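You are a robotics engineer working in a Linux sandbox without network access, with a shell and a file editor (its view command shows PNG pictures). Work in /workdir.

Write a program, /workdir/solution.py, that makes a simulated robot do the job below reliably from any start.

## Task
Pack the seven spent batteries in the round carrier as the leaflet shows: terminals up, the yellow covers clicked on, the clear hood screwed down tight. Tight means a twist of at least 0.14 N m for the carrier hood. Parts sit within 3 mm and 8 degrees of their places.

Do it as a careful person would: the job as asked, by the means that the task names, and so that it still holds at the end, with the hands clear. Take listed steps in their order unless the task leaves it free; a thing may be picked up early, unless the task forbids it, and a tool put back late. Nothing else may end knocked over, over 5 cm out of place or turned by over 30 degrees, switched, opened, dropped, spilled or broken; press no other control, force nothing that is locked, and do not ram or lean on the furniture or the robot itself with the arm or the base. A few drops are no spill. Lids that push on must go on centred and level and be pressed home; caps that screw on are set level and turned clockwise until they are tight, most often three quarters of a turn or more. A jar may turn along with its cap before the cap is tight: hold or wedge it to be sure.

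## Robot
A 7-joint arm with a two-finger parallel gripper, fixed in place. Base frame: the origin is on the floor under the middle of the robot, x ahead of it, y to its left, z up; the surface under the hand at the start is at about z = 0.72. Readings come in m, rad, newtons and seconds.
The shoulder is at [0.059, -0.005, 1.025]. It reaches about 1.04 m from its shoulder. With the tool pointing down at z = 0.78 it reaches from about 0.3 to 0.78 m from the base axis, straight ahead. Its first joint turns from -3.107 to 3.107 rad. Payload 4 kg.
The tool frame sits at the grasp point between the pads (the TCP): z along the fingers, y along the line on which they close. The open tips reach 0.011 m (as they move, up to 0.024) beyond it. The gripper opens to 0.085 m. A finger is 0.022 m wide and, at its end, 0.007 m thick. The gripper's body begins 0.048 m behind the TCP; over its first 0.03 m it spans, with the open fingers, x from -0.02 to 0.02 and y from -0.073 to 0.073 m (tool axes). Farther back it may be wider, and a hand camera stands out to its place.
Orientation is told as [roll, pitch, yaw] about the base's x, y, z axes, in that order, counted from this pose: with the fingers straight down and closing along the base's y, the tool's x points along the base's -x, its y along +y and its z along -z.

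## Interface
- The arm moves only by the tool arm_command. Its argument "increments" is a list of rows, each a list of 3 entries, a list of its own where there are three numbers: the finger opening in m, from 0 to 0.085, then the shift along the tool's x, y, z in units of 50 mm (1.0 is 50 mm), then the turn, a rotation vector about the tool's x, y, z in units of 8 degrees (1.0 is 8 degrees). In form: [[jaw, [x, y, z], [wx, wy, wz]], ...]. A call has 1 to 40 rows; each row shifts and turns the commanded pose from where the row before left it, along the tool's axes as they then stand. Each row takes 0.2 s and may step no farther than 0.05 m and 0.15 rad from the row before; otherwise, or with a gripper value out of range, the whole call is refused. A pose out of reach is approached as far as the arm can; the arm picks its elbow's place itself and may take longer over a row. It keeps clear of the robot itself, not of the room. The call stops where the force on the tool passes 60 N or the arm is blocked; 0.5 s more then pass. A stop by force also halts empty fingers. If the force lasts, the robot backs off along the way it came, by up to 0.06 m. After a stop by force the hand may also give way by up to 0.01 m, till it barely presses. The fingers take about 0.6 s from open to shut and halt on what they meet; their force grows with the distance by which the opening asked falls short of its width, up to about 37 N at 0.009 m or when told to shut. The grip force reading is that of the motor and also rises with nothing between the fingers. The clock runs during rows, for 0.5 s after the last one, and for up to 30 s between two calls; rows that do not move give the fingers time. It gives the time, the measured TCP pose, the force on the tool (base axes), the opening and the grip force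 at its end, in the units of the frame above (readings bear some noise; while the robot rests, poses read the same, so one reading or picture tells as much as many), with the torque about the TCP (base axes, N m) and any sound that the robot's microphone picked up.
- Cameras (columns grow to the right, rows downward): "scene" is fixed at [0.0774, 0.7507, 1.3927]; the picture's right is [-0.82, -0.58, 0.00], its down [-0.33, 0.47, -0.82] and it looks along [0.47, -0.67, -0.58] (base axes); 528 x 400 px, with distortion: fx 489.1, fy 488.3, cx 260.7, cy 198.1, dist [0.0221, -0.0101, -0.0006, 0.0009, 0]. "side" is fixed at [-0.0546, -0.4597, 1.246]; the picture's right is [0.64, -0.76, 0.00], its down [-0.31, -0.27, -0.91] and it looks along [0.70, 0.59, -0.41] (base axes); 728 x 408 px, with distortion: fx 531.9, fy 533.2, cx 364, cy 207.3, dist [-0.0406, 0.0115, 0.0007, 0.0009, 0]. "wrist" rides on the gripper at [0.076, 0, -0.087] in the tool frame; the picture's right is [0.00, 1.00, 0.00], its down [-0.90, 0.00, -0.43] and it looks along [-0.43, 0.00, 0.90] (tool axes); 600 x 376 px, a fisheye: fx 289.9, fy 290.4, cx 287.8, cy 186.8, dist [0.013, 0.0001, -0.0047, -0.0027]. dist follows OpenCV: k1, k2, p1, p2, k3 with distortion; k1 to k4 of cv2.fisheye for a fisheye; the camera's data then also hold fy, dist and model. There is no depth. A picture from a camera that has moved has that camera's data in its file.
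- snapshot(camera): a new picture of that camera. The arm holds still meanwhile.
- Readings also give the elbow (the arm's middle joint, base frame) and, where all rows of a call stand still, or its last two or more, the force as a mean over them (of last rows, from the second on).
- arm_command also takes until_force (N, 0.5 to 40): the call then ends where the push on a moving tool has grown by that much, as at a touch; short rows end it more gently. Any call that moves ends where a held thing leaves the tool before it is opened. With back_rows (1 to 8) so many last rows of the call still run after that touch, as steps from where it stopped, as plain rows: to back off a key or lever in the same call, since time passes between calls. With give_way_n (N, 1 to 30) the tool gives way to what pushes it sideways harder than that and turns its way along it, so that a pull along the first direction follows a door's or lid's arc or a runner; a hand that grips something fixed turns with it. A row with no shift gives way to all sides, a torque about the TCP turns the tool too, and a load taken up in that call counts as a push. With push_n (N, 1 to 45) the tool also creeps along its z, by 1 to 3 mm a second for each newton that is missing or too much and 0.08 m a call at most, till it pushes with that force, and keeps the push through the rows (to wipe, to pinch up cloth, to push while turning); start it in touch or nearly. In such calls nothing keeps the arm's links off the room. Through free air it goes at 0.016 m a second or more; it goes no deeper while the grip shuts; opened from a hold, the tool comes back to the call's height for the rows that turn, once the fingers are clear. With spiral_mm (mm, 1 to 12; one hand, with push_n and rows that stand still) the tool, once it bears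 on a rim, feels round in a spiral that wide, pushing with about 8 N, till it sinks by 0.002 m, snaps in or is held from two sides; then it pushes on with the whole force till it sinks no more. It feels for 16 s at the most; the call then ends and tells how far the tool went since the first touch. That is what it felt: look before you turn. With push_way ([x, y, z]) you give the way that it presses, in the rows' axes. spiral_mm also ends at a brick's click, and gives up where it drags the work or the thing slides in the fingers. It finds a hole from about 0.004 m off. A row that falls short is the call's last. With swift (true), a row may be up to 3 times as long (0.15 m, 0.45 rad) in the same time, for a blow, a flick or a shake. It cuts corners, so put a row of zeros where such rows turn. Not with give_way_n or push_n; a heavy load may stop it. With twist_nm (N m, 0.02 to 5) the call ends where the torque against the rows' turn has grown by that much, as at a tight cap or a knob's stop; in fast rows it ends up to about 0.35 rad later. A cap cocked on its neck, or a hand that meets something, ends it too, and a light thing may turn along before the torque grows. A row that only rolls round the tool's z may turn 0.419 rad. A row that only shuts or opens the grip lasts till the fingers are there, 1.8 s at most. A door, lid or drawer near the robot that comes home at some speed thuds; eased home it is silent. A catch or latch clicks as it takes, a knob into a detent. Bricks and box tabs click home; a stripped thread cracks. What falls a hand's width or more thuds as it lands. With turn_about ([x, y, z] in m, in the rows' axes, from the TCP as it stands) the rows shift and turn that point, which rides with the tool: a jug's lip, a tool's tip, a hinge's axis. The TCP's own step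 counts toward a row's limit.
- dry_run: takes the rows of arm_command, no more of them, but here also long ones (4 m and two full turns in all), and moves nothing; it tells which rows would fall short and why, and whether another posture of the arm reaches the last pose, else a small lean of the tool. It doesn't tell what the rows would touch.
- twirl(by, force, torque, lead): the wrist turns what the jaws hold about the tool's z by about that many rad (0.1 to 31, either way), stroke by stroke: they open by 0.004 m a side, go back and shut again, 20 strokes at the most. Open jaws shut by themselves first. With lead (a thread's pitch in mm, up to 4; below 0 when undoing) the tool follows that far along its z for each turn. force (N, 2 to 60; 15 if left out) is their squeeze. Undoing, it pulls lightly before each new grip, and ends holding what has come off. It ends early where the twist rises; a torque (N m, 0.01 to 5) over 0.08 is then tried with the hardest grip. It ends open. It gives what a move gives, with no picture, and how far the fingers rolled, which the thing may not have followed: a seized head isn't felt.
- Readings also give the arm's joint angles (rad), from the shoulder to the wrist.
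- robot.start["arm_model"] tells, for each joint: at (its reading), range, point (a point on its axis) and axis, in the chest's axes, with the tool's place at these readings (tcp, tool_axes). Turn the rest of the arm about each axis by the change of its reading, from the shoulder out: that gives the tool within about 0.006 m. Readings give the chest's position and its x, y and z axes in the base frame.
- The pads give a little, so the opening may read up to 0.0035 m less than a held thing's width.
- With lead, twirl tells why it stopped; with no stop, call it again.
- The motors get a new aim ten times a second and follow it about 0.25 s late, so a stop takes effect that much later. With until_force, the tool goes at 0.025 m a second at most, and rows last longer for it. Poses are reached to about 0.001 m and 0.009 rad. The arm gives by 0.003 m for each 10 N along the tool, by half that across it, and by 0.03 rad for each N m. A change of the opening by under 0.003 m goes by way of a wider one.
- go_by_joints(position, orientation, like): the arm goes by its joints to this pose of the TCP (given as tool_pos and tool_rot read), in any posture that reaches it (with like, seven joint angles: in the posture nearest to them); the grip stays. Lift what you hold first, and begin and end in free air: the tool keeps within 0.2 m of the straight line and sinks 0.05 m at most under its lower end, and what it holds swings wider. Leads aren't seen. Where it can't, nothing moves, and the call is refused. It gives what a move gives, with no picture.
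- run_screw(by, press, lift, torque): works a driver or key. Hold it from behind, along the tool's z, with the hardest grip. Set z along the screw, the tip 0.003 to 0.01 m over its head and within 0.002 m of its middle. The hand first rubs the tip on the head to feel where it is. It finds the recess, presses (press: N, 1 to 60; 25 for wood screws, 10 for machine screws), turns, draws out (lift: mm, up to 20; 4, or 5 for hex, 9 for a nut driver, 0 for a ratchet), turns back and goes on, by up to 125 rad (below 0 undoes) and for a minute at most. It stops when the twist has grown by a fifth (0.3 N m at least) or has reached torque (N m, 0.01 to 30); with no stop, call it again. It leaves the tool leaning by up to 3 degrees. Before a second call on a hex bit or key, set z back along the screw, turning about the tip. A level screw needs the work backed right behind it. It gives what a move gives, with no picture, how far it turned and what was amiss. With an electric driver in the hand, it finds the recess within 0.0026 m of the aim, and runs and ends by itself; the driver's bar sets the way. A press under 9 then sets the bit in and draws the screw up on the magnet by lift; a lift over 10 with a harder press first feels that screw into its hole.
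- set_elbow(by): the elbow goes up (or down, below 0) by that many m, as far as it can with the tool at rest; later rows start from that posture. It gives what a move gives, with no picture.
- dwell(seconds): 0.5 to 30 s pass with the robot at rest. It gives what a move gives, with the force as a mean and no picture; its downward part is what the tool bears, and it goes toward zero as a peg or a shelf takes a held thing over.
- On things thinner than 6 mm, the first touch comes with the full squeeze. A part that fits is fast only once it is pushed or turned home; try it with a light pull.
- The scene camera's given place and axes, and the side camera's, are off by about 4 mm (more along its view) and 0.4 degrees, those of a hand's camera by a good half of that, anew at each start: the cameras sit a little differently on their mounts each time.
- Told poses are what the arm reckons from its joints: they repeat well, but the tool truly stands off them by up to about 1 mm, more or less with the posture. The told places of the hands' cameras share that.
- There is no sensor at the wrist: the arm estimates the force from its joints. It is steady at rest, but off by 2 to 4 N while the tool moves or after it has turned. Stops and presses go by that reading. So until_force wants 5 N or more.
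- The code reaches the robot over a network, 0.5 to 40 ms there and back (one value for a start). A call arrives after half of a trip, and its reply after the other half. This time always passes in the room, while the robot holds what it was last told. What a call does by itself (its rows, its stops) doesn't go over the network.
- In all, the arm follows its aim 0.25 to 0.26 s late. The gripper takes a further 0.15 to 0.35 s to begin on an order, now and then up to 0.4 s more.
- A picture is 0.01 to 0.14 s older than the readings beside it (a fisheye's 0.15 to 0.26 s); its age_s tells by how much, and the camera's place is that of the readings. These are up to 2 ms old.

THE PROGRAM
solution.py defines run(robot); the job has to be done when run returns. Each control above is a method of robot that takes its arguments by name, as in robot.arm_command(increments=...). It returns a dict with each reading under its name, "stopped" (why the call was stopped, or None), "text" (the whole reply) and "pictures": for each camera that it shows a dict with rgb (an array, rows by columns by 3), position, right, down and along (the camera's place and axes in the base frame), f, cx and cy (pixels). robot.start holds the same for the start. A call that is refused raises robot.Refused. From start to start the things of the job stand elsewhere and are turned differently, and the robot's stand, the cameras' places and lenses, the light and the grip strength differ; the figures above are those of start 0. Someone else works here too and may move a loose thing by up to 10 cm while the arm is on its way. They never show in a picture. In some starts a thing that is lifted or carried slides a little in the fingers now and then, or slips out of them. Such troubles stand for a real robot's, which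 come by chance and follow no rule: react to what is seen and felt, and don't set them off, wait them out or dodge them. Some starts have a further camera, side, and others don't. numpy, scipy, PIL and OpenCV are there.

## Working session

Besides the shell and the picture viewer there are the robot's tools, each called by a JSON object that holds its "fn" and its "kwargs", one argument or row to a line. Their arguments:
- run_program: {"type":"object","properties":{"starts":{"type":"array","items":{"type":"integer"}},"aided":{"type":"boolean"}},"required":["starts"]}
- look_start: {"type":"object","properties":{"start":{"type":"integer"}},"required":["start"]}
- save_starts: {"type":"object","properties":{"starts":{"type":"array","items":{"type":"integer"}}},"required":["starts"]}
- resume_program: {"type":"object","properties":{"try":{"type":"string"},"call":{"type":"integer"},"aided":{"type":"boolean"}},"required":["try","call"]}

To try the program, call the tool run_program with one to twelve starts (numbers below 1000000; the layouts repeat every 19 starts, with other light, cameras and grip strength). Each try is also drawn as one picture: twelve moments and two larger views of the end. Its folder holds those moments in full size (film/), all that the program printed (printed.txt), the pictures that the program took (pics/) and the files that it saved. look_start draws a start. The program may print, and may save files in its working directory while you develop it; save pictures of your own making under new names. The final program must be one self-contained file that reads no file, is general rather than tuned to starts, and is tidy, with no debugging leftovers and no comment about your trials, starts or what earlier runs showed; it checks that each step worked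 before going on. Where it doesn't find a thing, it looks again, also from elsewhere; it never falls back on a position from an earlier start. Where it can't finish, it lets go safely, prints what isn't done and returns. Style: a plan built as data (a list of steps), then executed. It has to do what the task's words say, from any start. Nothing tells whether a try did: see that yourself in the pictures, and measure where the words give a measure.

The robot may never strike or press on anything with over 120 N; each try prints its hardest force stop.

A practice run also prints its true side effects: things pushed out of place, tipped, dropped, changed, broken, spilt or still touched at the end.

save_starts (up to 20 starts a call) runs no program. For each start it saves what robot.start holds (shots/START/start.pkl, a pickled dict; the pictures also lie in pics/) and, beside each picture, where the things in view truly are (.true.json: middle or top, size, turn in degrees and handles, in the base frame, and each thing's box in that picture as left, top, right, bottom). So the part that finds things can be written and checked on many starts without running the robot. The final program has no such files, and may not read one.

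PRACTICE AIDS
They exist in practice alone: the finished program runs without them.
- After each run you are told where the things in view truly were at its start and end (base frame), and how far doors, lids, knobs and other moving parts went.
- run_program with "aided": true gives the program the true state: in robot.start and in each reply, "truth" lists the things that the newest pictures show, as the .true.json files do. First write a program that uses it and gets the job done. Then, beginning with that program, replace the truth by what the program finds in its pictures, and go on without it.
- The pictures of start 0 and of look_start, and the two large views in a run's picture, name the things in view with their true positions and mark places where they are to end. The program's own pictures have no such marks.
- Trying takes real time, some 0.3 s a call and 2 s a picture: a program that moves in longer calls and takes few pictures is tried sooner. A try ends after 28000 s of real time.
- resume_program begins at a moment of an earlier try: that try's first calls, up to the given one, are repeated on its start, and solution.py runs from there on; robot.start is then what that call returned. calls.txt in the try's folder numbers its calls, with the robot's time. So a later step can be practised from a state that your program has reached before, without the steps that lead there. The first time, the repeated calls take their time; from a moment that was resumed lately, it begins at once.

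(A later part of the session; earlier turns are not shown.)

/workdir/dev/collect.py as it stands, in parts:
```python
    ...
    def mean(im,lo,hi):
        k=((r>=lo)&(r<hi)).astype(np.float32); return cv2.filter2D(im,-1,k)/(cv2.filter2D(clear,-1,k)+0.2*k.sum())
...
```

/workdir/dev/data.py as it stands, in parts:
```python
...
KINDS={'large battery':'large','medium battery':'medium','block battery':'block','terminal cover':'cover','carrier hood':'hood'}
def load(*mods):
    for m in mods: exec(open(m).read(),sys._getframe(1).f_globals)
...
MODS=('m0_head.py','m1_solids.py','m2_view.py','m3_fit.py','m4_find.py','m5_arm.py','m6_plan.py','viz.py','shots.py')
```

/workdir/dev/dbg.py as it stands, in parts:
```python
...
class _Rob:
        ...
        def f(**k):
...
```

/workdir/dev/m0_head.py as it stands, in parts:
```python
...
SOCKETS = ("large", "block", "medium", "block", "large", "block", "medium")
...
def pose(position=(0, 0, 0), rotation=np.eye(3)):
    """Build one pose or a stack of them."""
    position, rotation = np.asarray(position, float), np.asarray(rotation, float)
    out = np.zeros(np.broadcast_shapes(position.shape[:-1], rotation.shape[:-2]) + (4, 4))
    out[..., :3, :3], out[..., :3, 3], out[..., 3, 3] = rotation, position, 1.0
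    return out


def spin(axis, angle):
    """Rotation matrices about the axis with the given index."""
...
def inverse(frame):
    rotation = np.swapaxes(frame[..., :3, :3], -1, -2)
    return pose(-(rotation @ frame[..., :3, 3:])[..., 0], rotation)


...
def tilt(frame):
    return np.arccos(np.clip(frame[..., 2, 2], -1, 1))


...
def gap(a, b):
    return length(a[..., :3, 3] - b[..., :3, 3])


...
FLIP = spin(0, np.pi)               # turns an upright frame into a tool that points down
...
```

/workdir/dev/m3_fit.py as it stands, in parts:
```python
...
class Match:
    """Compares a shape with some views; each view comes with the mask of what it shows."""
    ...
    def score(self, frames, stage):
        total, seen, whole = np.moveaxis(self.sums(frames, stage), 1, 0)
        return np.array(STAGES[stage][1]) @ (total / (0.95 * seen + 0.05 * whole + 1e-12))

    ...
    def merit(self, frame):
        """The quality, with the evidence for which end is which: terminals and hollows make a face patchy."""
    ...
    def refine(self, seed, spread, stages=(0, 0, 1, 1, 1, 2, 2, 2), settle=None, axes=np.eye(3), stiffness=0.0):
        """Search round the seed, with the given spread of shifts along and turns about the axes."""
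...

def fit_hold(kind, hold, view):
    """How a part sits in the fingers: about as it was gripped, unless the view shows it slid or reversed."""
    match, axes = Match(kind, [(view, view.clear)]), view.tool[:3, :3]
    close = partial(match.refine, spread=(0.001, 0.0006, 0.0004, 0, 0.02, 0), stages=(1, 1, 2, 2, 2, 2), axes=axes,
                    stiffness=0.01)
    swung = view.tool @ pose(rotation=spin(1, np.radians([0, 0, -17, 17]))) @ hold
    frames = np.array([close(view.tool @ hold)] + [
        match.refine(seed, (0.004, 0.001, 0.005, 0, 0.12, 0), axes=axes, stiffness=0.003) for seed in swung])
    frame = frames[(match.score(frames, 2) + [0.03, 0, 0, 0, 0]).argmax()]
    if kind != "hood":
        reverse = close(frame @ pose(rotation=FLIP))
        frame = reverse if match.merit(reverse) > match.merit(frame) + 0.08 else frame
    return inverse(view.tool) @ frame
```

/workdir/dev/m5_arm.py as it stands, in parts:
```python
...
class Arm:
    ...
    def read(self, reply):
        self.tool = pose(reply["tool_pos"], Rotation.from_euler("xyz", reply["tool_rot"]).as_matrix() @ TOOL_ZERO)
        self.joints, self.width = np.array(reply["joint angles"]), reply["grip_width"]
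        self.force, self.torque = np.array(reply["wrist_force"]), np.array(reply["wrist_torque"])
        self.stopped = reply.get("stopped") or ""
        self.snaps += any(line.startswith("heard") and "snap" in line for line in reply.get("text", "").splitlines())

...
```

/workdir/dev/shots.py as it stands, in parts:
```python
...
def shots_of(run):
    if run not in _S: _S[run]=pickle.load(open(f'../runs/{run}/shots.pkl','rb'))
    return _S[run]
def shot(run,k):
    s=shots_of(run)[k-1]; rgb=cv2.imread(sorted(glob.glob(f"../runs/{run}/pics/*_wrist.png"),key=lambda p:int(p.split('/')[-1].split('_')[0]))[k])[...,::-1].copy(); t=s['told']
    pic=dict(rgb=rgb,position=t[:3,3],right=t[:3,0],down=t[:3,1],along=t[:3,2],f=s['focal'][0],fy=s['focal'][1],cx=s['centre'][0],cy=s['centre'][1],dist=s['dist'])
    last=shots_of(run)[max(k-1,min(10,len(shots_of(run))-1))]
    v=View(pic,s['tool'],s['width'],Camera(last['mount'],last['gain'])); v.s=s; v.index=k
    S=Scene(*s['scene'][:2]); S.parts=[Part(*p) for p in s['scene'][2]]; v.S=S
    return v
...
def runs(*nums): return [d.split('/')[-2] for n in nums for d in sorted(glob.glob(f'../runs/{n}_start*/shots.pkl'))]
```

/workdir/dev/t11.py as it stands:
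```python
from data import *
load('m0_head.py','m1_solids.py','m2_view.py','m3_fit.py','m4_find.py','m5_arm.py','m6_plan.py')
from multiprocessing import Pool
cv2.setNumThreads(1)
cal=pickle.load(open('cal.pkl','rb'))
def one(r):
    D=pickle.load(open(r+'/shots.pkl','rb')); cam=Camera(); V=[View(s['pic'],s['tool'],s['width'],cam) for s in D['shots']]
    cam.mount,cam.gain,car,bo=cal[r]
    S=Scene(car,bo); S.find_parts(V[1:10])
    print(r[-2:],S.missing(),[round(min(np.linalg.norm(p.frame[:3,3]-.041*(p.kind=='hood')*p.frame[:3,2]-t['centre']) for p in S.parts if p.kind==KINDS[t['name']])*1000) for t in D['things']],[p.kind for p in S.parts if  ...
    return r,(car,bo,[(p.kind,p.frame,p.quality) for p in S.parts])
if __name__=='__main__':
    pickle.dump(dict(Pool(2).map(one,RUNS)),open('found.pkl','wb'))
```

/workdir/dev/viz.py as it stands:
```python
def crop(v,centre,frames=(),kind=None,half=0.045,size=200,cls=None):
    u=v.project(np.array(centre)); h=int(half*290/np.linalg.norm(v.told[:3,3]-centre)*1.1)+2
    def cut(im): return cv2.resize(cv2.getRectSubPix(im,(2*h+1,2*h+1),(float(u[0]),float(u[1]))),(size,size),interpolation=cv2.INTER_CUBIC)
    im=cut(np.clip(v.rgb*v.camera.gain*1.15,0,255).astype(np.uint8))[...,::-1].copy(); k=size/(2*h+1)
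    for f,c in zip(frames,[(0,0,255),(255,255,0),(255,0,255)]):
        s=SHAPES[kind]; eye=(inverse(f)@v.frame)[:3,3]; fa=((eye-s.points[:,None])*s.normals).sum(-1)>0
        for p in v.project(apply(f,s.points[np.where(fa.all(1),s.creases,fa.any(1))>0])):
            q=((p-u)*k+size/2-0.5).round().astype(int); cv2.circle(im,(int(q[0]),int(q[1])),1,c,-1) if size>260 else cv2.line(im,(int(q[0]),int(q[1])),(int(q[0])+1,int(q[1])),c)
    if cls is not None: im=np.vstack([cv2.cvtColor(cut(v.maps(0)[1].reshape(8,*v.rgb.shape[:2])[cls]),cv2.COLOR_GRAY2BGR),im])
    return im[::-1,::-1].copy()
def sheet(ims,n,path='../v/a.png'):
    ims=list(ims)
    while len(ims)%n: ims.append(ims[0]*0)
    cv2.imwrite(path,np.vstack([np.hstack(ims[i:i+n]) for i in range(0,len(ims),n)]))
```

```bash
cd /workdir/dev; export OMP_NUM_THREADS=1 OPENBLAS_NUM_THREADS=1; cat data.py shots.py; cat > t26.py <<'E'
from data import *
load(*MODS)
rows=[]
for run in runs('012','013','014'):
    for k,s in enumerate(shots_of(run),1):
        if s['held'] and s['by']=='offer':
            kind,hold=s['held']; v=shot(run,k)
            T=[t for t in s['truth'] if KINDS.get(t['name'])==kind]
            if not T: continue
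            cen=lambda f:f[:3,3]-.041*(kind=='hood')*f[:3,2]
            t=min(T,key=lambda t:np.linalg.norm(t['centre']-cen(v.tool@hold)))
            if np.linalg.norm(t['centre']-cen(v.tool@hold))>.04: continue
            match, axes = Match(kind, [(v, v.clear)]), v.tool[:3, :3]
            close = partial(match.refine, spread=(0.001, 0.0006, 0.0004, 0, 0.02, 0), stages=(1, 1, 2, 2, 2, 2), axes=axes, stiffness=0.01)
            swung = v.tool @ pose(rotation=spin(1, np.radians([0, 0, 0, -17, 17]))) @ hold
            frames = np.array([close(v.tool @ hold)] + [match.refine(seed, (0.004, 0.001, 0.005, 0, 0.12, 0), axes=axes, stiffness=0.003) for seed in swung])
            rows.append(dict(run=run,k=k,kind=kind,err=np.array([np.linalg.norm(cen(f)-t['centre']) for f in frames])*1000,
               dt=np.array([np.degrees(tilt(f))-t['tilt'] for f in frames]),s2=match.score(frames,2),s1=match.score(frames,1),s0=match.score(frames,0),
               mv=np.array([gap(f,v.tool@hold) for f in frames])*1000, e0=np.linalg.norm(t['centre']-cen(v.tool@hold))*1000))
pickle.dump(rows,open('holds.pkl','wb'))
print(len(rows))
E
time python t26.py
```

```text
import pickle,glob,time,sys
KINDS={'large battery':'large','medium battery':'medium','block battery':'block','terminal cover':'cover','carrier hood':'hood'}
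def load(*mods):
    for m in mods: exec(open(m).read(),sys._getframe(1).f_globals)
RUNS=sorted(glob.glob('../runs/01[01]_start*'),key=lambda s:s[-2:])
MODS=('m0_head.py','m1_solids.py','m2_view.py','m3_fit.py','m4_find.py','m5_arm.py','m6_plan.py','viz.py','shots.py')
import json
_S={}
def shots_of(run):
    if run not in _S: _S[run]=pickle.load(open(f'../runs/{run}/shots.pkl','rb'))
    return _S[run]
def shot(run,k):
    s=shots_of(run)[k-1]; rgb=cv2.imread(sorted(glob.glob(f"../runs/{run}/pics/*_wrist.png"),key=lambda p:int(p.split('/')[-1].split('_')[0]))[k])[...,::-1].copy(); t=s['told']
    pic=dict(rgb=rgb,position=t[:3,3],right=t[:3,0],down=t[:3,1],along=t[:3,2],f=s['focal'][0],fy=s['focal'][1],cx=s['centre'][0],cy=s['centre'][1],dist=s['dist'])
    last=shots_of(run)[max(k-1,min(10,len(shots_of(run))-1))]
    v=View(pic,s['tool'],s['width'],Camera(last['mount'],last['gain'])); v.s=s; v.index=k
    S=Scene(*s['scene'][:2]); S.parts=[Part(*p) for p in s['scene'][2]]; v.S=S
    return v
def truth_of(v,kind,near):
    T=[t for t in v.s['truth'] if KINDS.get(t['name'])==kind]
    return min(T,key=lambda t:np.linalg.norm(np.array(t['centre'])-near)) if T else None
def whole(v): return np.clip(v.rgb*v.camera.gain*1.1,0,255).astype(np.uint8)[::-1,::-1,::-1].copy()
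def runs(*nums): return [d.split('/')[-2] for n in nums for d in sorted(glob.glob(f'../runs/{n}_start*/shots.pkl'))]
235
real	0m44.988s
user	0m42.322s
sys	0m2.905s
```

```bash
cd /workdir/dev; cat > t27.py <<'E'
import pickle,numpy as np
np.set_printoptions(linewidth=200,suppress=True,precision=2)
R=pickle.load(open('holds.pkl','rb'))
for name,n,pen,key in (('close',1,0,'s2'),('A',4,.03,'s2'),('A s1',4,.03,'s1'),('B',6,.03,'s2'),('B s1',6,.03,'s1'),('B s1 .08',6,.08,'s1'),('B s0',6,.03,'s0'),('B sum',6,.08,'sum')):
    bad=[]
    for r in R:
        s=(r['s1']+r['s2'] if key=='sum' else r[key])[:n].copy(); s[0]+=pen; i=s.argmax()
        if r['err'][i]>2.5: bad.append((r['kind'][:3],round(r['err'][i]),int(i)))
    print(name,len(bad),bad[:14])
for r in R:
    if r['e0']>3.5 or abs(r['dt'][0])>6: print(r['run'][-6:],r['k'],r['kind'],round(r['e0']),r['err'].round(1),r['dt'].round(),r['s1'],r['s2'])
print()
n=0
for r in R:
    s=r['s2'].copy(); s[0]+=.03
    if r['err'][s.argmax()]>2.5 and r['e0']<3.5 and n<10: n+=1; print(r['run'][-6:],r['k'],r['kind'],round(r['e0']),r['err'].round(1),r['dt'].round(),r['s1'],r['s2'])
E
python t27.py
```

```text
close 32 [('lar', 7, 0), ('blo', 19, 0), ('blo', 4, 0), ('blo', 4, 0), ('blo', 4, 0), ('blo', 4, 0), ('blo', 5, 0), ('blo', 4, 0), ('blo', 3, 0), ('blo', 3, 0), ('blo', 3, 0), ('blo', 3, 0), ('blo', 3, 0), ('blo', 3, 0)]
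A 26 [('blo', 4, 0), ('blo', 4, 0), ('blo', 4, 0), ('blo', 4, 0), ('blo', 5, 0), ('blo', 3, 0), ('blo', 3, 0), ('blo', 3, 0), ('blo', 3, 0), ('blo', 3, 0), ('blo', 3, 0), ('blo', 17, 3), ('cov', 3, 1), ('lar', 7, 1)]
A s1 29 [('blo', 4, 3), ('blo', 4, 0), ('blo', 4, 0), ('blo', 4, 0), ('blo', 4, 0), ('blo', 5, 0), ('blo', 4, 0), ('blo', 3, 0), ('blo', 3, 0), ('blo', 3, 0), ('blo', 3, 0), ('blo', 3, 0), ('blo', 3, 0), ('blo', 17, 3)]
B 62 [('lar', 12, 4), ('cov', 3, 4), ('lar', 11, 4), ('blo', 4, 0), ('blo', 4, 0), ('blo', 4, 0), ('blo', 4, 0), ('blo', 5, 0), ('blo', 3, 0), ('blo', 3, 0), ('blo', 3, 0), ('blo', 3, 0), ('blo', 3, 0), ('blo', 3, 0)]
B s1 66 [('lar', 12, 4), ('cov', 3, 4), ('lar', 11, 4), ('blo', 4, 3), ('blo', 4, 0), ('blo', 4, 0), ('blo', 4, 0), ('blo', 4, 0), ('blo', 5, 0), ('blo', 4, 0), ('blo', 3, 0), ('blo', 3, 0), ('blo', 3, 0), ('blo', 3, 0)]
B s1 .08 58 [('lar', 12, 4), ('lar', 11, 4), ('blo', 4, 3), ('blo', 4, 0), ('blo', 4, 0), ('blo', 4, 0), ('blo', 4, 0), ('blo', 5, 0), ('blo', 4, 0), ('blo', 3, 0), ('blo', 3, 0), ('blo', 3, 0), ('blo', 3, 0), ('blo', 3, 0)]
B s0 68 [('lar', 12, 4), ('cov', 3, 4), ('lar', 11, 4), ('lar', 4, 1), ('blo', 4, 3), ('blo', 4, 0), ('blo', 4, 0), ('blo', 4, 0), ('blo', 4, 0), ('blo', 5, 0), ('blo', 4, 0), ('blo', 3, 0), ('blo', 3, 0), ('blo', 3, 0)]
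B sum 62 [('lar', 12, 4), ('cov', 3, 4), ('lar', 11, 4), ('blo', 4, 0), ('blo', 4, 0), ('blo', 4, 0), ('blo', 4, 0), ('blo', 5, 0), ('blo', 4, 0), ('blo', 3, 0), ('blo', 3, 0), ('blo', 3, 0), ('blo', 3, 0), ('blo', 3, 0)]
start0 119 hood 4 [ 2.   1.6  1.7  1.7 15.2  1.7] [-1.  1.  1.  1. 21.  1.] [0.7  0.78 0.79 0.78 0.54 0.78] [0.41 0.48 0.49 0.49 0.31 0.48]
start1 43 large 6 [6.5 3.5 5.8 1.2 1.6 1.1] [-16.  -2.  -4.  -0.  -0.  -0.] [0.51 0.71 0.74 0.75 0.75 0.75] [0.32 0.49 0.51 0.52 0.49 0.52]
start1 52 block 19 [19.   2.1  1.3  4.   2.5  1.2] [-13.  -1.  -1.  -1.  -2.  -1.] [0.47 0.7  0.7  0.7  0.7  0.7 ] [0.33 0.52 0.54 0.51 0.52 0.54]
start1 73 block 4 [3.6 1.5 1.7 1.4 3.2 1.3] [0. 1. 0. 0. 1. 1.] [0.83 0.85 0.85 0.85 0.81 0.85] [0.65 0.68 0.68 0.68 0.65 0.68]
start1 76 block 4 [3.5 1.2 1.3 1.2 7.7 4.9] [ 1.  1.  1.  0.  3. 17.] [0.73 0.73 0.74 0.73 0.64 0.61] [0.55 0.57 0.57 0.57 0.43 0.36]
start1 77 block 5 [4.  2.4 2.2 1.8 0.8 1.7] [1. 0. 0. 0. 1. 0.] [0.84 0.86 0.86 0.86 0.85 0.86] [0.67 0.68 0.68 0.68 0.67 0.68]
start1 80 block 4 [4.2 1.4 1.4 1.5 1.8 5.5] [ 1.  0.  0.  0.  0. 17.] [0.74 0.75 0.75 0.75 0.75 0.58] [0.57 0.59 0.59 0.59 0.59 0.35]
start1 81 block 5 [4.5 1.7 1.6 1.7 1.3 5.3] [ 2.  0.  0.  0.  0. 17.] [0.74 0.75 0.75 0.75 0.75 0.6 ] [0.55 0.58 0.58 0.58 0.58 0.37]
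start1 82 block 5 [4.4 1.5 1.3 1.4 2.2 1. ] [-0. -0. -0. -0. -1. -0.] [0.83 0.86 0.85 0.86 0.84 0.85] [0.64 0.67 0.67 0.68 0.66 0.67]
start1 91 block 4 [3.1 1.1 1.  1.  1.5 5.9] [1. 0. 0. 1. 0. 3.] [0.85 0.86 0.86 0.86 0.84 0.79] [0.66 0.68 0.68 0.68 0.67 0.58]
start0 24 medium 9 [10.7  1.2  1.   1.3  1.2 13.4] [-0. -2. -2. -3. -3. 42.] [0.36 0.71 0.71 0.69 0.7  0.73] [0.25 0.48 0.47 0.48 0.48 0.52]
start0 26 medium 6 [ 6.7  1.4  1.1  1.4 18.4  1. ] [-22.  -1.  -1.  -1.  11.  -1.] [0.51 0.82 0.82 0.83 0.67 0.82] [0.31 0.54 0.53 0.54 0.44 0.54]
start1 16 large 4 [4.9 0.9 0.6 1.1 0.8 1.6] [-14.   0.   0.  -0.   0.  -1.] [0.52 0.67 0.66 0.67 0.66 0.67] [0.35 0.46 0.45 0.44 0.45 0.46]
start1 34 cover 4 [3.8 1.6 1.5 1.2 1.6 4.1] [ 3.  2.  2.  2. 14.  8.] [0.86 0.87 0.87 0.87 0.84 0.86] [0.61 0.68 0.68 0.67 0.64 0.65]
start1 39 cover 3 [3.1 1.2 1.2 1.2 1.2 1.2] [9. 3. 3. 3. 3. 3.] [0.84 0.86 0.86 0.86 0.85 0.86] [0.6  0.61 0.61 0.61 0.61 0.61]
tart21 22 medium 4 [ 4.1  3.5  3.5  3.2 15.7  3.2] [-10.  -1.  -1.  -1. -16.  -1.] [0.55 0.81 0.81 0.81 0.6  0.81] [0.36 0.52 0.51 0.52 0.35 0.52]
tart21 31 block 16 [16.   2.5  5.   3.1 14.8  9. ] [-4.  0.  1.  1.  3. 13.] [0.31 0.8  0.79 0.8  0.67 0.7 ] [0.2  0.59 0.58 0.59 0.51 0.51]
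tart41 22 medium 3 [ 2.8  2.8  2.7  2.8 19.6  2.5] [-7. -0.  0. -0. 19. -0.] [0.6  0.69 0.69 0.7  0.72 0.7 ] [0.4  0.48 0.48 0.48 0.45 0.48]
tart44 14 large 4 [3.  2.  2.  2.  7.7 1.9] [-2.  1.  1.  1. 14.  1.] [0.58 0.71 0.71 0.71 0.54 0.71] [0.44 0.55 0.55 0.55 0.4  0.55]
tart45 16 large 4 [7.4 7.9 9.1 8.1 3.7 1.4] [-17.  -5.  -5.  -5. -10.   0.] [0.56 0.66 0.67 0.67 0.57 0.7 ] [0.33 0.43 0.42 0.42 0.36 0.46]
tart45 17 large 9 [3.7 2.6 2.9 2.6 3.2 2.5] [-1. -1. -1. -1. -1. -1.] [0.81 0.82 0.82 0.82 0.81 0.82] [0.51 0.53 0.52 0.53 0.52 0.53]
tart46 16 large 5 [ 5.2  1.1  0.9  2.9 21.5  0.9] [-15.  -1.  -0.  -6.  24.  -0.] [0.6  0.69 0.68 0.67 0.67 0.69] [0.4  0.45 0.45 0.45 0.48 0.45]
tart46 28 medium 4 [ 4.8  1.4  1.7  1.8 20.7  1.2] [-19.  -0.   1.   1.  11.   0.] [0.51 0.74 0.75 0.75 0.69 0.75] [0.34 0.46 0.48 0.48 0.41 0.47]
tart47 22 medium 6 [ 6.9  0.6  2.8  1.7 16.6  0.5] [-20.  -0.  -1.  -1.  11.  -0.] [0.53 0.79 0.77 0.76 0.63 0.78] [0.34 0.52 0.52 0.5  0.4  0.52]
tart52 35 block 2 [2.8 2.4 2.6 2.7 3.6 2.3] [-176. -176. -176. -176. -175. -176.] [0.56 0.57 0.57 0.56 0.53 0.57] [0.41 0.42 0.42 0.42 0.39 0.41]

start0 30 large 1 [ 1.   2.3  2.3  2.3 11.6  1.9] [-1. -0. -0. -0. 32. -1.] [0.75 0.79 0.79 0.79 0.9  0.76] [0.51 0.55 0.55 0.55 0.63 0.53]
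start0 104 cover 1 [0.7 0.6 0.6 0.5 2.7 0.6] [-4.  1.  1.  1. 21.  1.] [0.75 0.78 0.79 0.79 0.81 0.78] [0.47 0.51 0.5  0.5  0.52 0.5 ]
start1 34 large 1 [ 1.2  1.4  1.5  1.4 11.4  1.6] [-1. -1. -1. -1. 31. -1.] [0.77 0.79 0.78 0.79 0.88 0.76] [0.55 0.55 0.56 0.55 0.63 0.53]
start1 85 block 3 [2.8 1.2 1.4 1.3 1.9 4.9] [ 0.  1.  1.  1.  0. 16.] [0.75 0.75 0.75 0.75 0.75 0.6 ] [0.58 0.59 0.59 0.59 0.59 0.37]
start1 86 block 3 [2.5 1.6 1.7 1.6 1.7 1.6] [0. 1. 1. 1. 1. 1.] [0.84 0.86 0.86 0.86 0.86 0.86] [0.66 0.68 0.68 0.68 0.68 0.68]
start1 89 block 3 [3.  1.4 1.4 1.5 1.4 5.1] [ 0.  0.  1.  0.  0. 16.] [0.75 0.75 0.75 0.75 0.75 0.6 ] [0.57 0.59 0.58 0.59 0.59 0.36]
start1 90 block 3 [2.8 0.9 1.  1.  1.3 6.5] [ 0.  1.  1.  1.  0. 17.] [0.73 0.74 0.74 0.74 0.74 0.6 ] [0.56 0.58 0.58 0.58 0.58 0.38]
start1 94 block 3 [3.  0.6 0.6 0.5 1.8 0.6] [0. 1. 1. 1. 0. 1.] [0.84 0.87 0.87 0.86 0.86 0.87] [0.65 0.68 0.68 0.67 0.66 0.68]
tart21 11 large 2 [ 1.9  1.8  1.7  1.8 11.4  1.8] [ 0.  0.  1.  0. 34.  1.] [0.75 0.76 0.76 0.75 0.88 0.76] [0.51 0.52 0.52 0.52 0.6  0.52]
tart21 17 medium 2 [1.7 2.6 2.2 2.7 9.8 1.8] [ 0.  1.  1.  1. 36.  1.] [0.7  0.69 0.68 0.69 0.85 0.68] [0.46 0.47 0.46 0.46 0.63 0.46]
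```

```bash
cd /workdir/dev; cat > t27.py <<'E'
import pickle,numpy as np
np.set_printoptions(linewidth=200,suppress=True,precision=2)
R=pickle.load(open('holds.pkl','rb'))
R=[r for r in R if not r['run'].startswith('012')]
for name,idx,pen,w in (('A',[0,1,2,3],.03,0),('A w',[0,1,2,3],.02,.004),('A w',[0,1,2,3],.015,.006),('B w',[0,1,2,3,5],.015,.006),('B w',[0,1,2,3,5],.01,.01),('C w',[0,1,2,3,4,5],.01,.012)):
    bad=[];E=[]
    for r in R:
        s=r['s2']-w*r['mv']; s[0]+=pen; i=idx[s[idx].argmax()]; E.append(r['err'][i])
        if r['err'][i]>2.5: bad.append((r['run'][-2:],r['k'],r['kind'][:3],round(r['err'][i]),int(i)))
    print(name,pen,w,np.mean(E).round(2),len(bad),bad[:14])
E
python t27.py
```

```text
A 0.03 0 1.25 14 [('t0', 44, 'cov', 3, 1), ('t1', 14, 'lar', 7, 1), ('t1', 39, 'cov', 3, 0), ('t1', 42, 'cov', 3, 0), ('21', 22, 'med', 3, 3), ('21', 31, 'blo', 3, 3), ('34', 31, 'blo', 7, 1), ('41', 20, 'med', 6, 2), ('41', 22, 'med', 3, 2), ('45', 16, 'lar', 8, 1), ('45', 17, 'lar', 4, 0), ('46', 31, 'blo', 3, 0), ('47', 22, 'med', 3, 2), ('52', 35, 'blo', 3, 0)]
A w 0.02 0.004 1.26 14 [('t0', 44, 'cov', 3, 1), ('t1', 14, 'lar', 7, 1), ('t1', 39, 'cov', 3, 0), ('t1', 42, 'cov', 3, 0), ('21', 22, 'med', 3, 3), ('21', 31, 'blo', 3, 3), ('34', 31, 'blo', 7, 1), ('41', 20, 'med', 6, 2), ('41', 22, 'med', 3, 3), ('45', 16, 'lar', 8, 1), ('45', 17, 'lar', 4, 0), ('46', 16, 'lar', 3, 3), ('47', 22, 'med', 3, 2), ('52', 35, 'blo', 3, 0)]
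A w 0.015 0.006 1.22 13 [('t0', 44, 'cov', 3, 1), ('t1', 14, 'lar', 7, 1), ('t1', 39, 'cov', 3, 0), ('t1', 42, 'cov', 3, 0), ('21', 22, 'med', 3, 3), ('21', 31, 'blo', 3, 3), ('41', 20, 'med', 6, 2), ('41', 22, 'med', 3, 3), ('45', 16, 'lar', 8, 1), ('45', 17, 'lar', 4, 0), ('46', 16, 'lar', 3, 3), ('47', 22, 'med', 3, 2), ('52', 35, 'blo', 3, 0)]
B w 0.015 0.006 1.4 14 [('t0', 24, 'med', 13, 5), ('t0', 44, 'cov', 3, 1), ('t1', 14, 'lar', 7, 1), ('t1', 39, 'cov', 3, 0), ('t1', 42, 'cov', 3, 0), ('21', 22, 'med', 3, 5), ('21', 31, 'blo', 3, 3), ('41', 20, 'med', 6, 2), ('41', 22, 'med', 3, 5), ('45', 17, 'lar', 4, 0), ('46', 16, 'lar', 3, 3), ('46', 26, 'med', 24, 5), ('47', 22, 'med', 3, 2), ('52', 35, 'blo', 3, 0)]
B w 0.01 0.01 1.27 13 [('t0', 24, 'med', 13, 5), ('t0', 44, 'cov', 3, 1), ('t1', 14, 'lar', 7, 1), ('t1', 39, 'cov', 3, 0), ('t1', 42, 'cov', 3, 0), ('21', 22, 'med', 3, 5), ('21', 31, 'blo', 5, 2), ('41', 20, 'med', 6, 2), ('41', 22, 'med', 3, 5), ('45', 17, 'lar', 4, 0), ('46', 16, 'lar', 3, 3), ('47', 22, 'med', 3, 2), ('52', 35, 'blo', 3, 0)]
C w 0.01 0.012 1.53 18 [('t0', 24, 'med', 13, 5), ('t0', 44, 'cov', 3, 1), ('t1', 14, 'lar', 7, 4), ('t1', 19, 'med', 10, 4), ('t1', 39, 'cov', 3, 0), ('t1', 42, 'cov', 3, 0), ('21', 17, 'med', 9, 4), ('21', 22, 'med', 3, 5), ('21', 31, 'blo', 5, 2), ('34', 17, 'med', 10, 4), ('41', 20, 'med', 6, 4), ('41', 22, 'med', 3, 5), ('45', 17, 'lar', 4, 0), ('46', 16, 'lar', 3, 3)]
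```

```bash
cd /workdir/dev; export OMP_NUM_THREADS=1 OPENBLAS_NUM_THREADS=1; cat sub.py; python - <<'E'
from sub import sub
s=open('m3_fit.py').read()
i=s.index('def fit_hold')
s=s[:i]+'''def fit_hold(kind, hold, view):
    """How a part sits in the fingers: about as it was gripped, unless the view shows it slid or reversed."""
    match, seed, axes = Match(kind, [(view, view.clear)]), view.tool @ hold, view.tool[:3, :3]
    close = partial(match.refine, spread=(0.001, 0.0006, 0.0004, 0, 0.02, 0), stages=(1, 1, 2, 2, 2, 2), axes=axes,
                    stiffness=0.01)
    slid = partial(match.refine, spread=(0.004, 0.001, 0.005, 0, 0.12, 0), axes=axes, stiffness=0.003)
    frames = np.array([fit(seed) for fit in (close, slid, slid, slid)])
    frame = frames[(match.score(frames, 2) - 4 * gap(frames, seed) + [0.02, 0, 0, 0]).argmax()]
    if kind in SOCKETS:
        reverse = close(frame @ pose(rotation=FLIP))
        frame = reverse if match.merit(reverse) > match.merit(frame) + 0.08 else frame
    return inverse(view.tool) @ frame
'''
open('m3_fit.py','w').write(s)
E
(python t25.py > t25.out 2>&1 &) ; time python t11.py 2>&1 | tail -20; cat t25.out
```

```text
def sub(f,a,b,n=1):
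    s=open(f).read(); assert s.count(a)==n,(f,a,s.count(a)); open(f,'w').write(s.replace(a,b))
19 {} [1, 1, 1, 1, 1, 1, 1, 1, 1, 1, 1] []
20 {} [1, 1, 1, 1, 1, 1, 1, 2, 1, 2, 0] []
27 {} [1, 1, 0, 1, 1, 1, 0, 1, 1, 1, 1] []
28 {} [1, 1, 1, 1, 1, 0, 1, 0, 1, 1, 2] []
31 {} [2, 0, 1, 1, 2, 1, 1, 1, 1, 1, 1] []
33 {} [1, 1, 1, 1, 1, 1, 0, 1, 0, 1, 1] []
36 {} [1, 1, 1, 1, 1, 2, 1, 1, 2, 1, 1] []
37 {} [1, 1, 1, 1, 0, 0, 0, 0, 1, 1, 2] []
21 {} [2, 3, 3, 3, 3, 4, 2, 4, 4, 3, 2] []
25 {} [3, 2, 2, 2, 1, 1, 2, 2, 1, 1, 1] []
29 {} [1, 2, 1, 2, 1, 1, 2, 2, 2, 1, 0] []
30 {} [1, 1, 1, 0, 3, 1, 1, 1, 2, 2, 2] []
34 {} [1, 0, 1, 1, 1, 1, 1, 1, 1, 1, 2] []
35 {} [2, 4, 2, 2, 1, 1, 1, 1, 1, 2, 2] []
large 17 [(0.14, '44', 14, False, np.float64(1.9)), (0.18, '41', 11, False, np.float64(0.7)), (0.18, '44', 11, False, np.float64(1.6)), (0.19, '21', 11, False, np.float64(2.0))] 0.24 []
medium 17 [(0.06, '46', 26, False, np.float64(1.2)), (0.09, 't0', 24, False, np.float64(0.7)), (0.16, '44', 27, False, np.float64(1.2)), (0.17, '41', 20, False, np.float64(0.6))] 0.22 [(0.26, '21', 22, False, np.float64(3.3))]
block 26 [(0.0, '21', 28, False, np.float64(1.1)), (-0.0, '52', 33, False, np.float64(1.0)), (0.02, '44', 45, False, np.float64(1.2)), (0.04, '41', 28, False, np.float64(1.1))] 0.08499999999999999 [(np.float64(0.24), '21', 31, False, np.float64(3.4)), (0.22, '52', 35, True, np.float64(1.3))]
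cover 18 [(np.float64(-0.1), '52', 58, False, np.float64(1.3)), (np.float64(-0.09), '41', 42, False, np.float64(0.4)), (np.float64(-0.06), '41', 39, False, np.float64(0.7)), (np.float64(-0.05), '44', 59, False, np.float64(1.2))] -0.01 [(np.float64(0.01), 't0', 44, False, np.float64(3.5))]
52/35 reversed -0.9991188972103258
True 0.9994079342756528
{'medium': 1}
[array([0.709, 0.13 , 0.779]), array([0.709, 0.142, 0.761]), array([0.697, 0.154, 0.789]), array([0.721, 0.13 , 0.749])] 0.8234384059906006
medium [0.70166665 0.13399495 0.76322951] 168.29803468204673 0.7859795073505111 5.559704780578613
13.480465833411637 2 0.043 168.52925147293814
[[ 0.61  0.61  0.5   0.54]
 [ 0.35  0.35 -0.87  0.19]
 [-0.71  0.71  0.    0.73]
 [ 0.    0.    0.    1.  ]]
226
real	2m58.545s
user	5m5.001s
sys	0m1.265s
```

```bash
cd /workdir/dev; cat dbg.py mk.sh brief.sh; ./mk.sh dbg.py; python -m pyflakes ../solution.py 2>&1 | head
```

```text
# ================================================================ DEV ONLY
import pickle, time, traceback, resource
_KINDS={'large battery':'large','medium battery':'medium','block battery':'block','terminal cover':'cover','carrier hood':'hood','battery carrier':'carrier'}
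_G=dict(truth=None,shots=[],t=0,log=open('log.txt','w'),job=None)
def _p(*a): print(f"[{_G['t']:.0f}#{_G.get('n',0)}]",*a,file=_G['log'],flush=True)
def _mm(v): return '('+' '.join(f'{x*1000:.1f}' for x in v)+')'
def _err(kind,f):
    T=[t for t in _G['truth'] or [] if _KINDS.get(t['name'])==kind and 'size' in t]
    if not T: return ''
    c=f[:3,3]+{'hood':-0.041,'carrier':0.05}.get(kind,0)*f[:3,2]
    t=min(T,key=lambda t:np.linalg.norm(c-t['centre'])); per={'hood':45}.get(kind,180)
    dy=(np.degrees(heading(f))-t['yaw']-90*(kind=='carrier')+per/2)%per-per/2
    return f"err{_mm(c-t['centre'])} tilt {np.degrees(tilt(f)):.0f}/{t['tilt']}"+(f" dyaw {dy:.0f}" if kind not in CELLS else '')
class _Rob:
    def __init__(s,r): s.r=r; s.start=r.start; s.Refused=r.Refused; _G['truth']=r.start.get('truth')
    def __getattr__(s,name):
        def f(**k):
            try: o=getattr(s.r,name)(**k)
            except s.Refused as e: _p('REFUSED',name,str(e)[:60],_G['job'].arm.joints.round(2),np.round(k.get('like',0),2)); raise
            _G['n']=_G.get('n',0)+1; _G['t']=o.get('t',_G['t'])
            if name=='snapshot': _G['truth']=o.get('truth')
            else:
                g={a:b for a,b in k.items() if a in('push_n','twist_nm','spiral_mm')}
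                heard=[l for l in o['text'].split('\n') if l.startswith(('heard','the tool went'))]
                if g or heard or o['stopped']:
                    _p('    ',name[:4],g or '',f"z={o['tool_pos'][2]} F={o['wrist_force']} Tz={o['wrist_torque'][2]} w={o['grip_width']} ff={o['finger_force']}",*heard,(o['stopped'] or '')[:48])
            return o
        return f
def _wrap(cls,name,after=None,before=None):
    old=getattr(cls,name) if cls else globals()[name]
    def new(*a,**k):
        b=before(*a,**k) if before else None
        r=old(*a,**k)
        if after: after(r,b,*a,**k)
        return r
    setattr(cls,name,new) if cls else globals().__setitem__(name,new)
def _shot(v,b,arm):
    j=_G['job']; S=j.scene; v.index=len(_G['shots'])+1
    _G['shots'].append(dict(told=v.told,tool=v.tool,width=arm.width,focal=v.focal,centre=v.centre,dist=v.distortion,mount=arm.camera.mount,gain=arm.camera.gain,truth=_G['truth'],n=_G['n'],
        by=traceback.extract_stack()[-3].name,held=(j.held.kind,j.grasp.hold) if j.held else None,
        scene=(S.carrier,S.board,[(p.kind,p.frame,p.quality,[],p.place) for p in S.parts]) if S else None))
_wrap(Arm,'look',_shot)
_wrap(None,'calibrate',lambda r,b,vs,c:_p('calib',round(r[1],2),_err('carrier',r[0]),_mm(vs[0].camera.mount[:3,3])))
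_wrap(Scene,'find_parts',lambda r,b,S,vs,**k:[_p('find',len(vs),'views; missing',S.missing())]+[_p('   ',p.kind,p.frame[:3,3].round(3),f'q={p.quality:.2f} tilt {np.degrees(tilt(p.frame)):.0f}',_err(p.kind,p.frame)) for p in S.parts if p not in b],lambda S,vs,**k:list(S.parts))
_wrap(Scene,'sharpen',lambda r,b,S,p,v:_p(f' sharpen pic{v.index}',p.kind,r,p.frame[:3,3].round(3),'moved',_mm((p.frame-b)[:3,3]),f"q={Match(p.kind,[(v,v.clear)]).quality(p.frame):.2f} tilt {np.degrees(tilt(p.frame)):.0f}",_err(p.kind,p.frame)),lambda S,p,v:p.frame)
_wrap(Scene,'gone',lambda r,b,S,v:r and _p(f' gone pic{v.index}',[(p.kind,p.frame[:3,3].round(3)) for p in r]))
_wrap(Scene,'track_carrier',lambda r,b,S,v:_p(f'  carrier pic{v.index}',r,'moved',_mm((S.carrier-b)[:3,3]),f"q={S.carrier_match([v]).quality(S.carrier):.2f} shown={S.carrier_match([v]).shown(S.carrier):.2f}",_err('carrier',S.carrier)),lambda S,v:S.carrier)
_wrap(Scene,'find_carrier',lambda r,b,S,vs:_p('find_carrier',r,S.carrier[:3,3].round(3),round(np.degrees(heading(S.carrier))),round(S.carrier_match(vs).quality(S.carrier),2)))
_wrap(Scene,'track_knob',lambda r,b,S,h,v:_p(f'  knob pic{v.index}',r,'moved',_mm((h.frame-b)[:3,3]),round(np.degrees(wrap(heading(h.frame)-heading(b)))),'off seat',_mm((h.frame-S.seat('hood'))[:3,3]),f"q={Match('hood',[(v,v.clear)]).quality(h.frame):.2f}",_err('hood',h.frame)),lambda S,h,v:h.frame)
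_wrap(Scene,'take_seat',lambda r,b,S,p,s,v:_p(f'  seated pic{v.index}',r,f"q={(S.match(p.kind,p.frame,[v],[p]) or Match(p.kind,[(v,v.clear)])).quality(p.frame):.2f}",_err(p.kind,p.frame)))
_wrap(None,'fit_hold',lambda r,b,k,h,v:_p(f'  hold pic{v.index}',_mm((r-h)[:3,3]),f"pitch {np.degrees(turn_vector(r[:3,:3]@h[:3,:3].T)[1]):.1f} q={Match(k,[(v,v.clear)]).quality(v.tool@r):.2f}",_err(k,v.tool@r)))
_wrap(Job,'pick',lambda r,b,j,k:_p(f" picked d{j.grasp.detours:.0f} cost {j.grasp.cost:.1f} w={j.arm.width} tooltilt {np.degrees(np.arccos(min(1,-j.grasp.tool[2,2]))):.0f}"))
_wrap(Job,'lower',lambda r,b,j,g,e:_p(f"  lowered short={(j.arm.tool-g)[2,3]*1000:.1f} lateral",_mm((j.arm.tool-g)[:2,3])))
_wrap(Job,'pack',None,lambda j,k,s=None:_p('PACK',k,s))
_wrap(Job,'put_down',None,lambda j:_p(' put_down'))
_wrap(Job,'search',None,lambda j:_p('SEARCH',j.scene.missing(),np.round(j.lost,3).tolist()))
_wrap(Arm,'grip',lambda r,b,a,o:o==KNOB_OPENING and _G['job'].screwed and _p('  torque',round(b-a.torque[2],2),'turns',round(_G['job'].screwed/6.283,2)),lambda a,o:a.torque[2])
_ti=Trouble.__init__
Trouble.__init__=lambda s,m:(_p('TROUBLE',m),_ti(s,m))[1]
def run(robot):
    job=_G['job']=Job(_Rob(robot)); job.first_view.index=0
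    try: job.execute(make_plan(job))
    finally:
        pickle.dump(_G['shots'],open('shots.pkl','wb')); _p('cpu',round(time.process_time()),'MB',resource.getrusage(0).ru_maxrss//1024)
#!/bin/bash
cd /workdir/dev; cat m0_head.py m1_solids.py m2_view.py m3_fit.py m4_find.py m5_arm.py m6_plan.py m7_job.py "$@" > ../solution.py; python3 -c "import ast;ast.parse(open('../solution.py').read())"; cd ..; python3 -B -c "import os;os.chdir('/tmp');exec(open('/workdir/solution.py').read())"
#!/bin/bash
# brief.sh RUN : the notable lines of each start's log
for d in /workdir/runs/$1_start*; do echo "== ${d##*/} $(tail -1 $d/log.txt)"; grep -v "carrier pic.* True" $d/log.txt | grep "TROUBLE\|gone\|False\|SEARCH\|find_carrier False\|missing {'\|heard: [^s]\|torque \(-\|[0-9]\)\|lowered short=\([4-9]\|[0-9][0-9]\)\|Error" | cut -c1-${2:-130}; done
python3.13: No module named pyflakes
```

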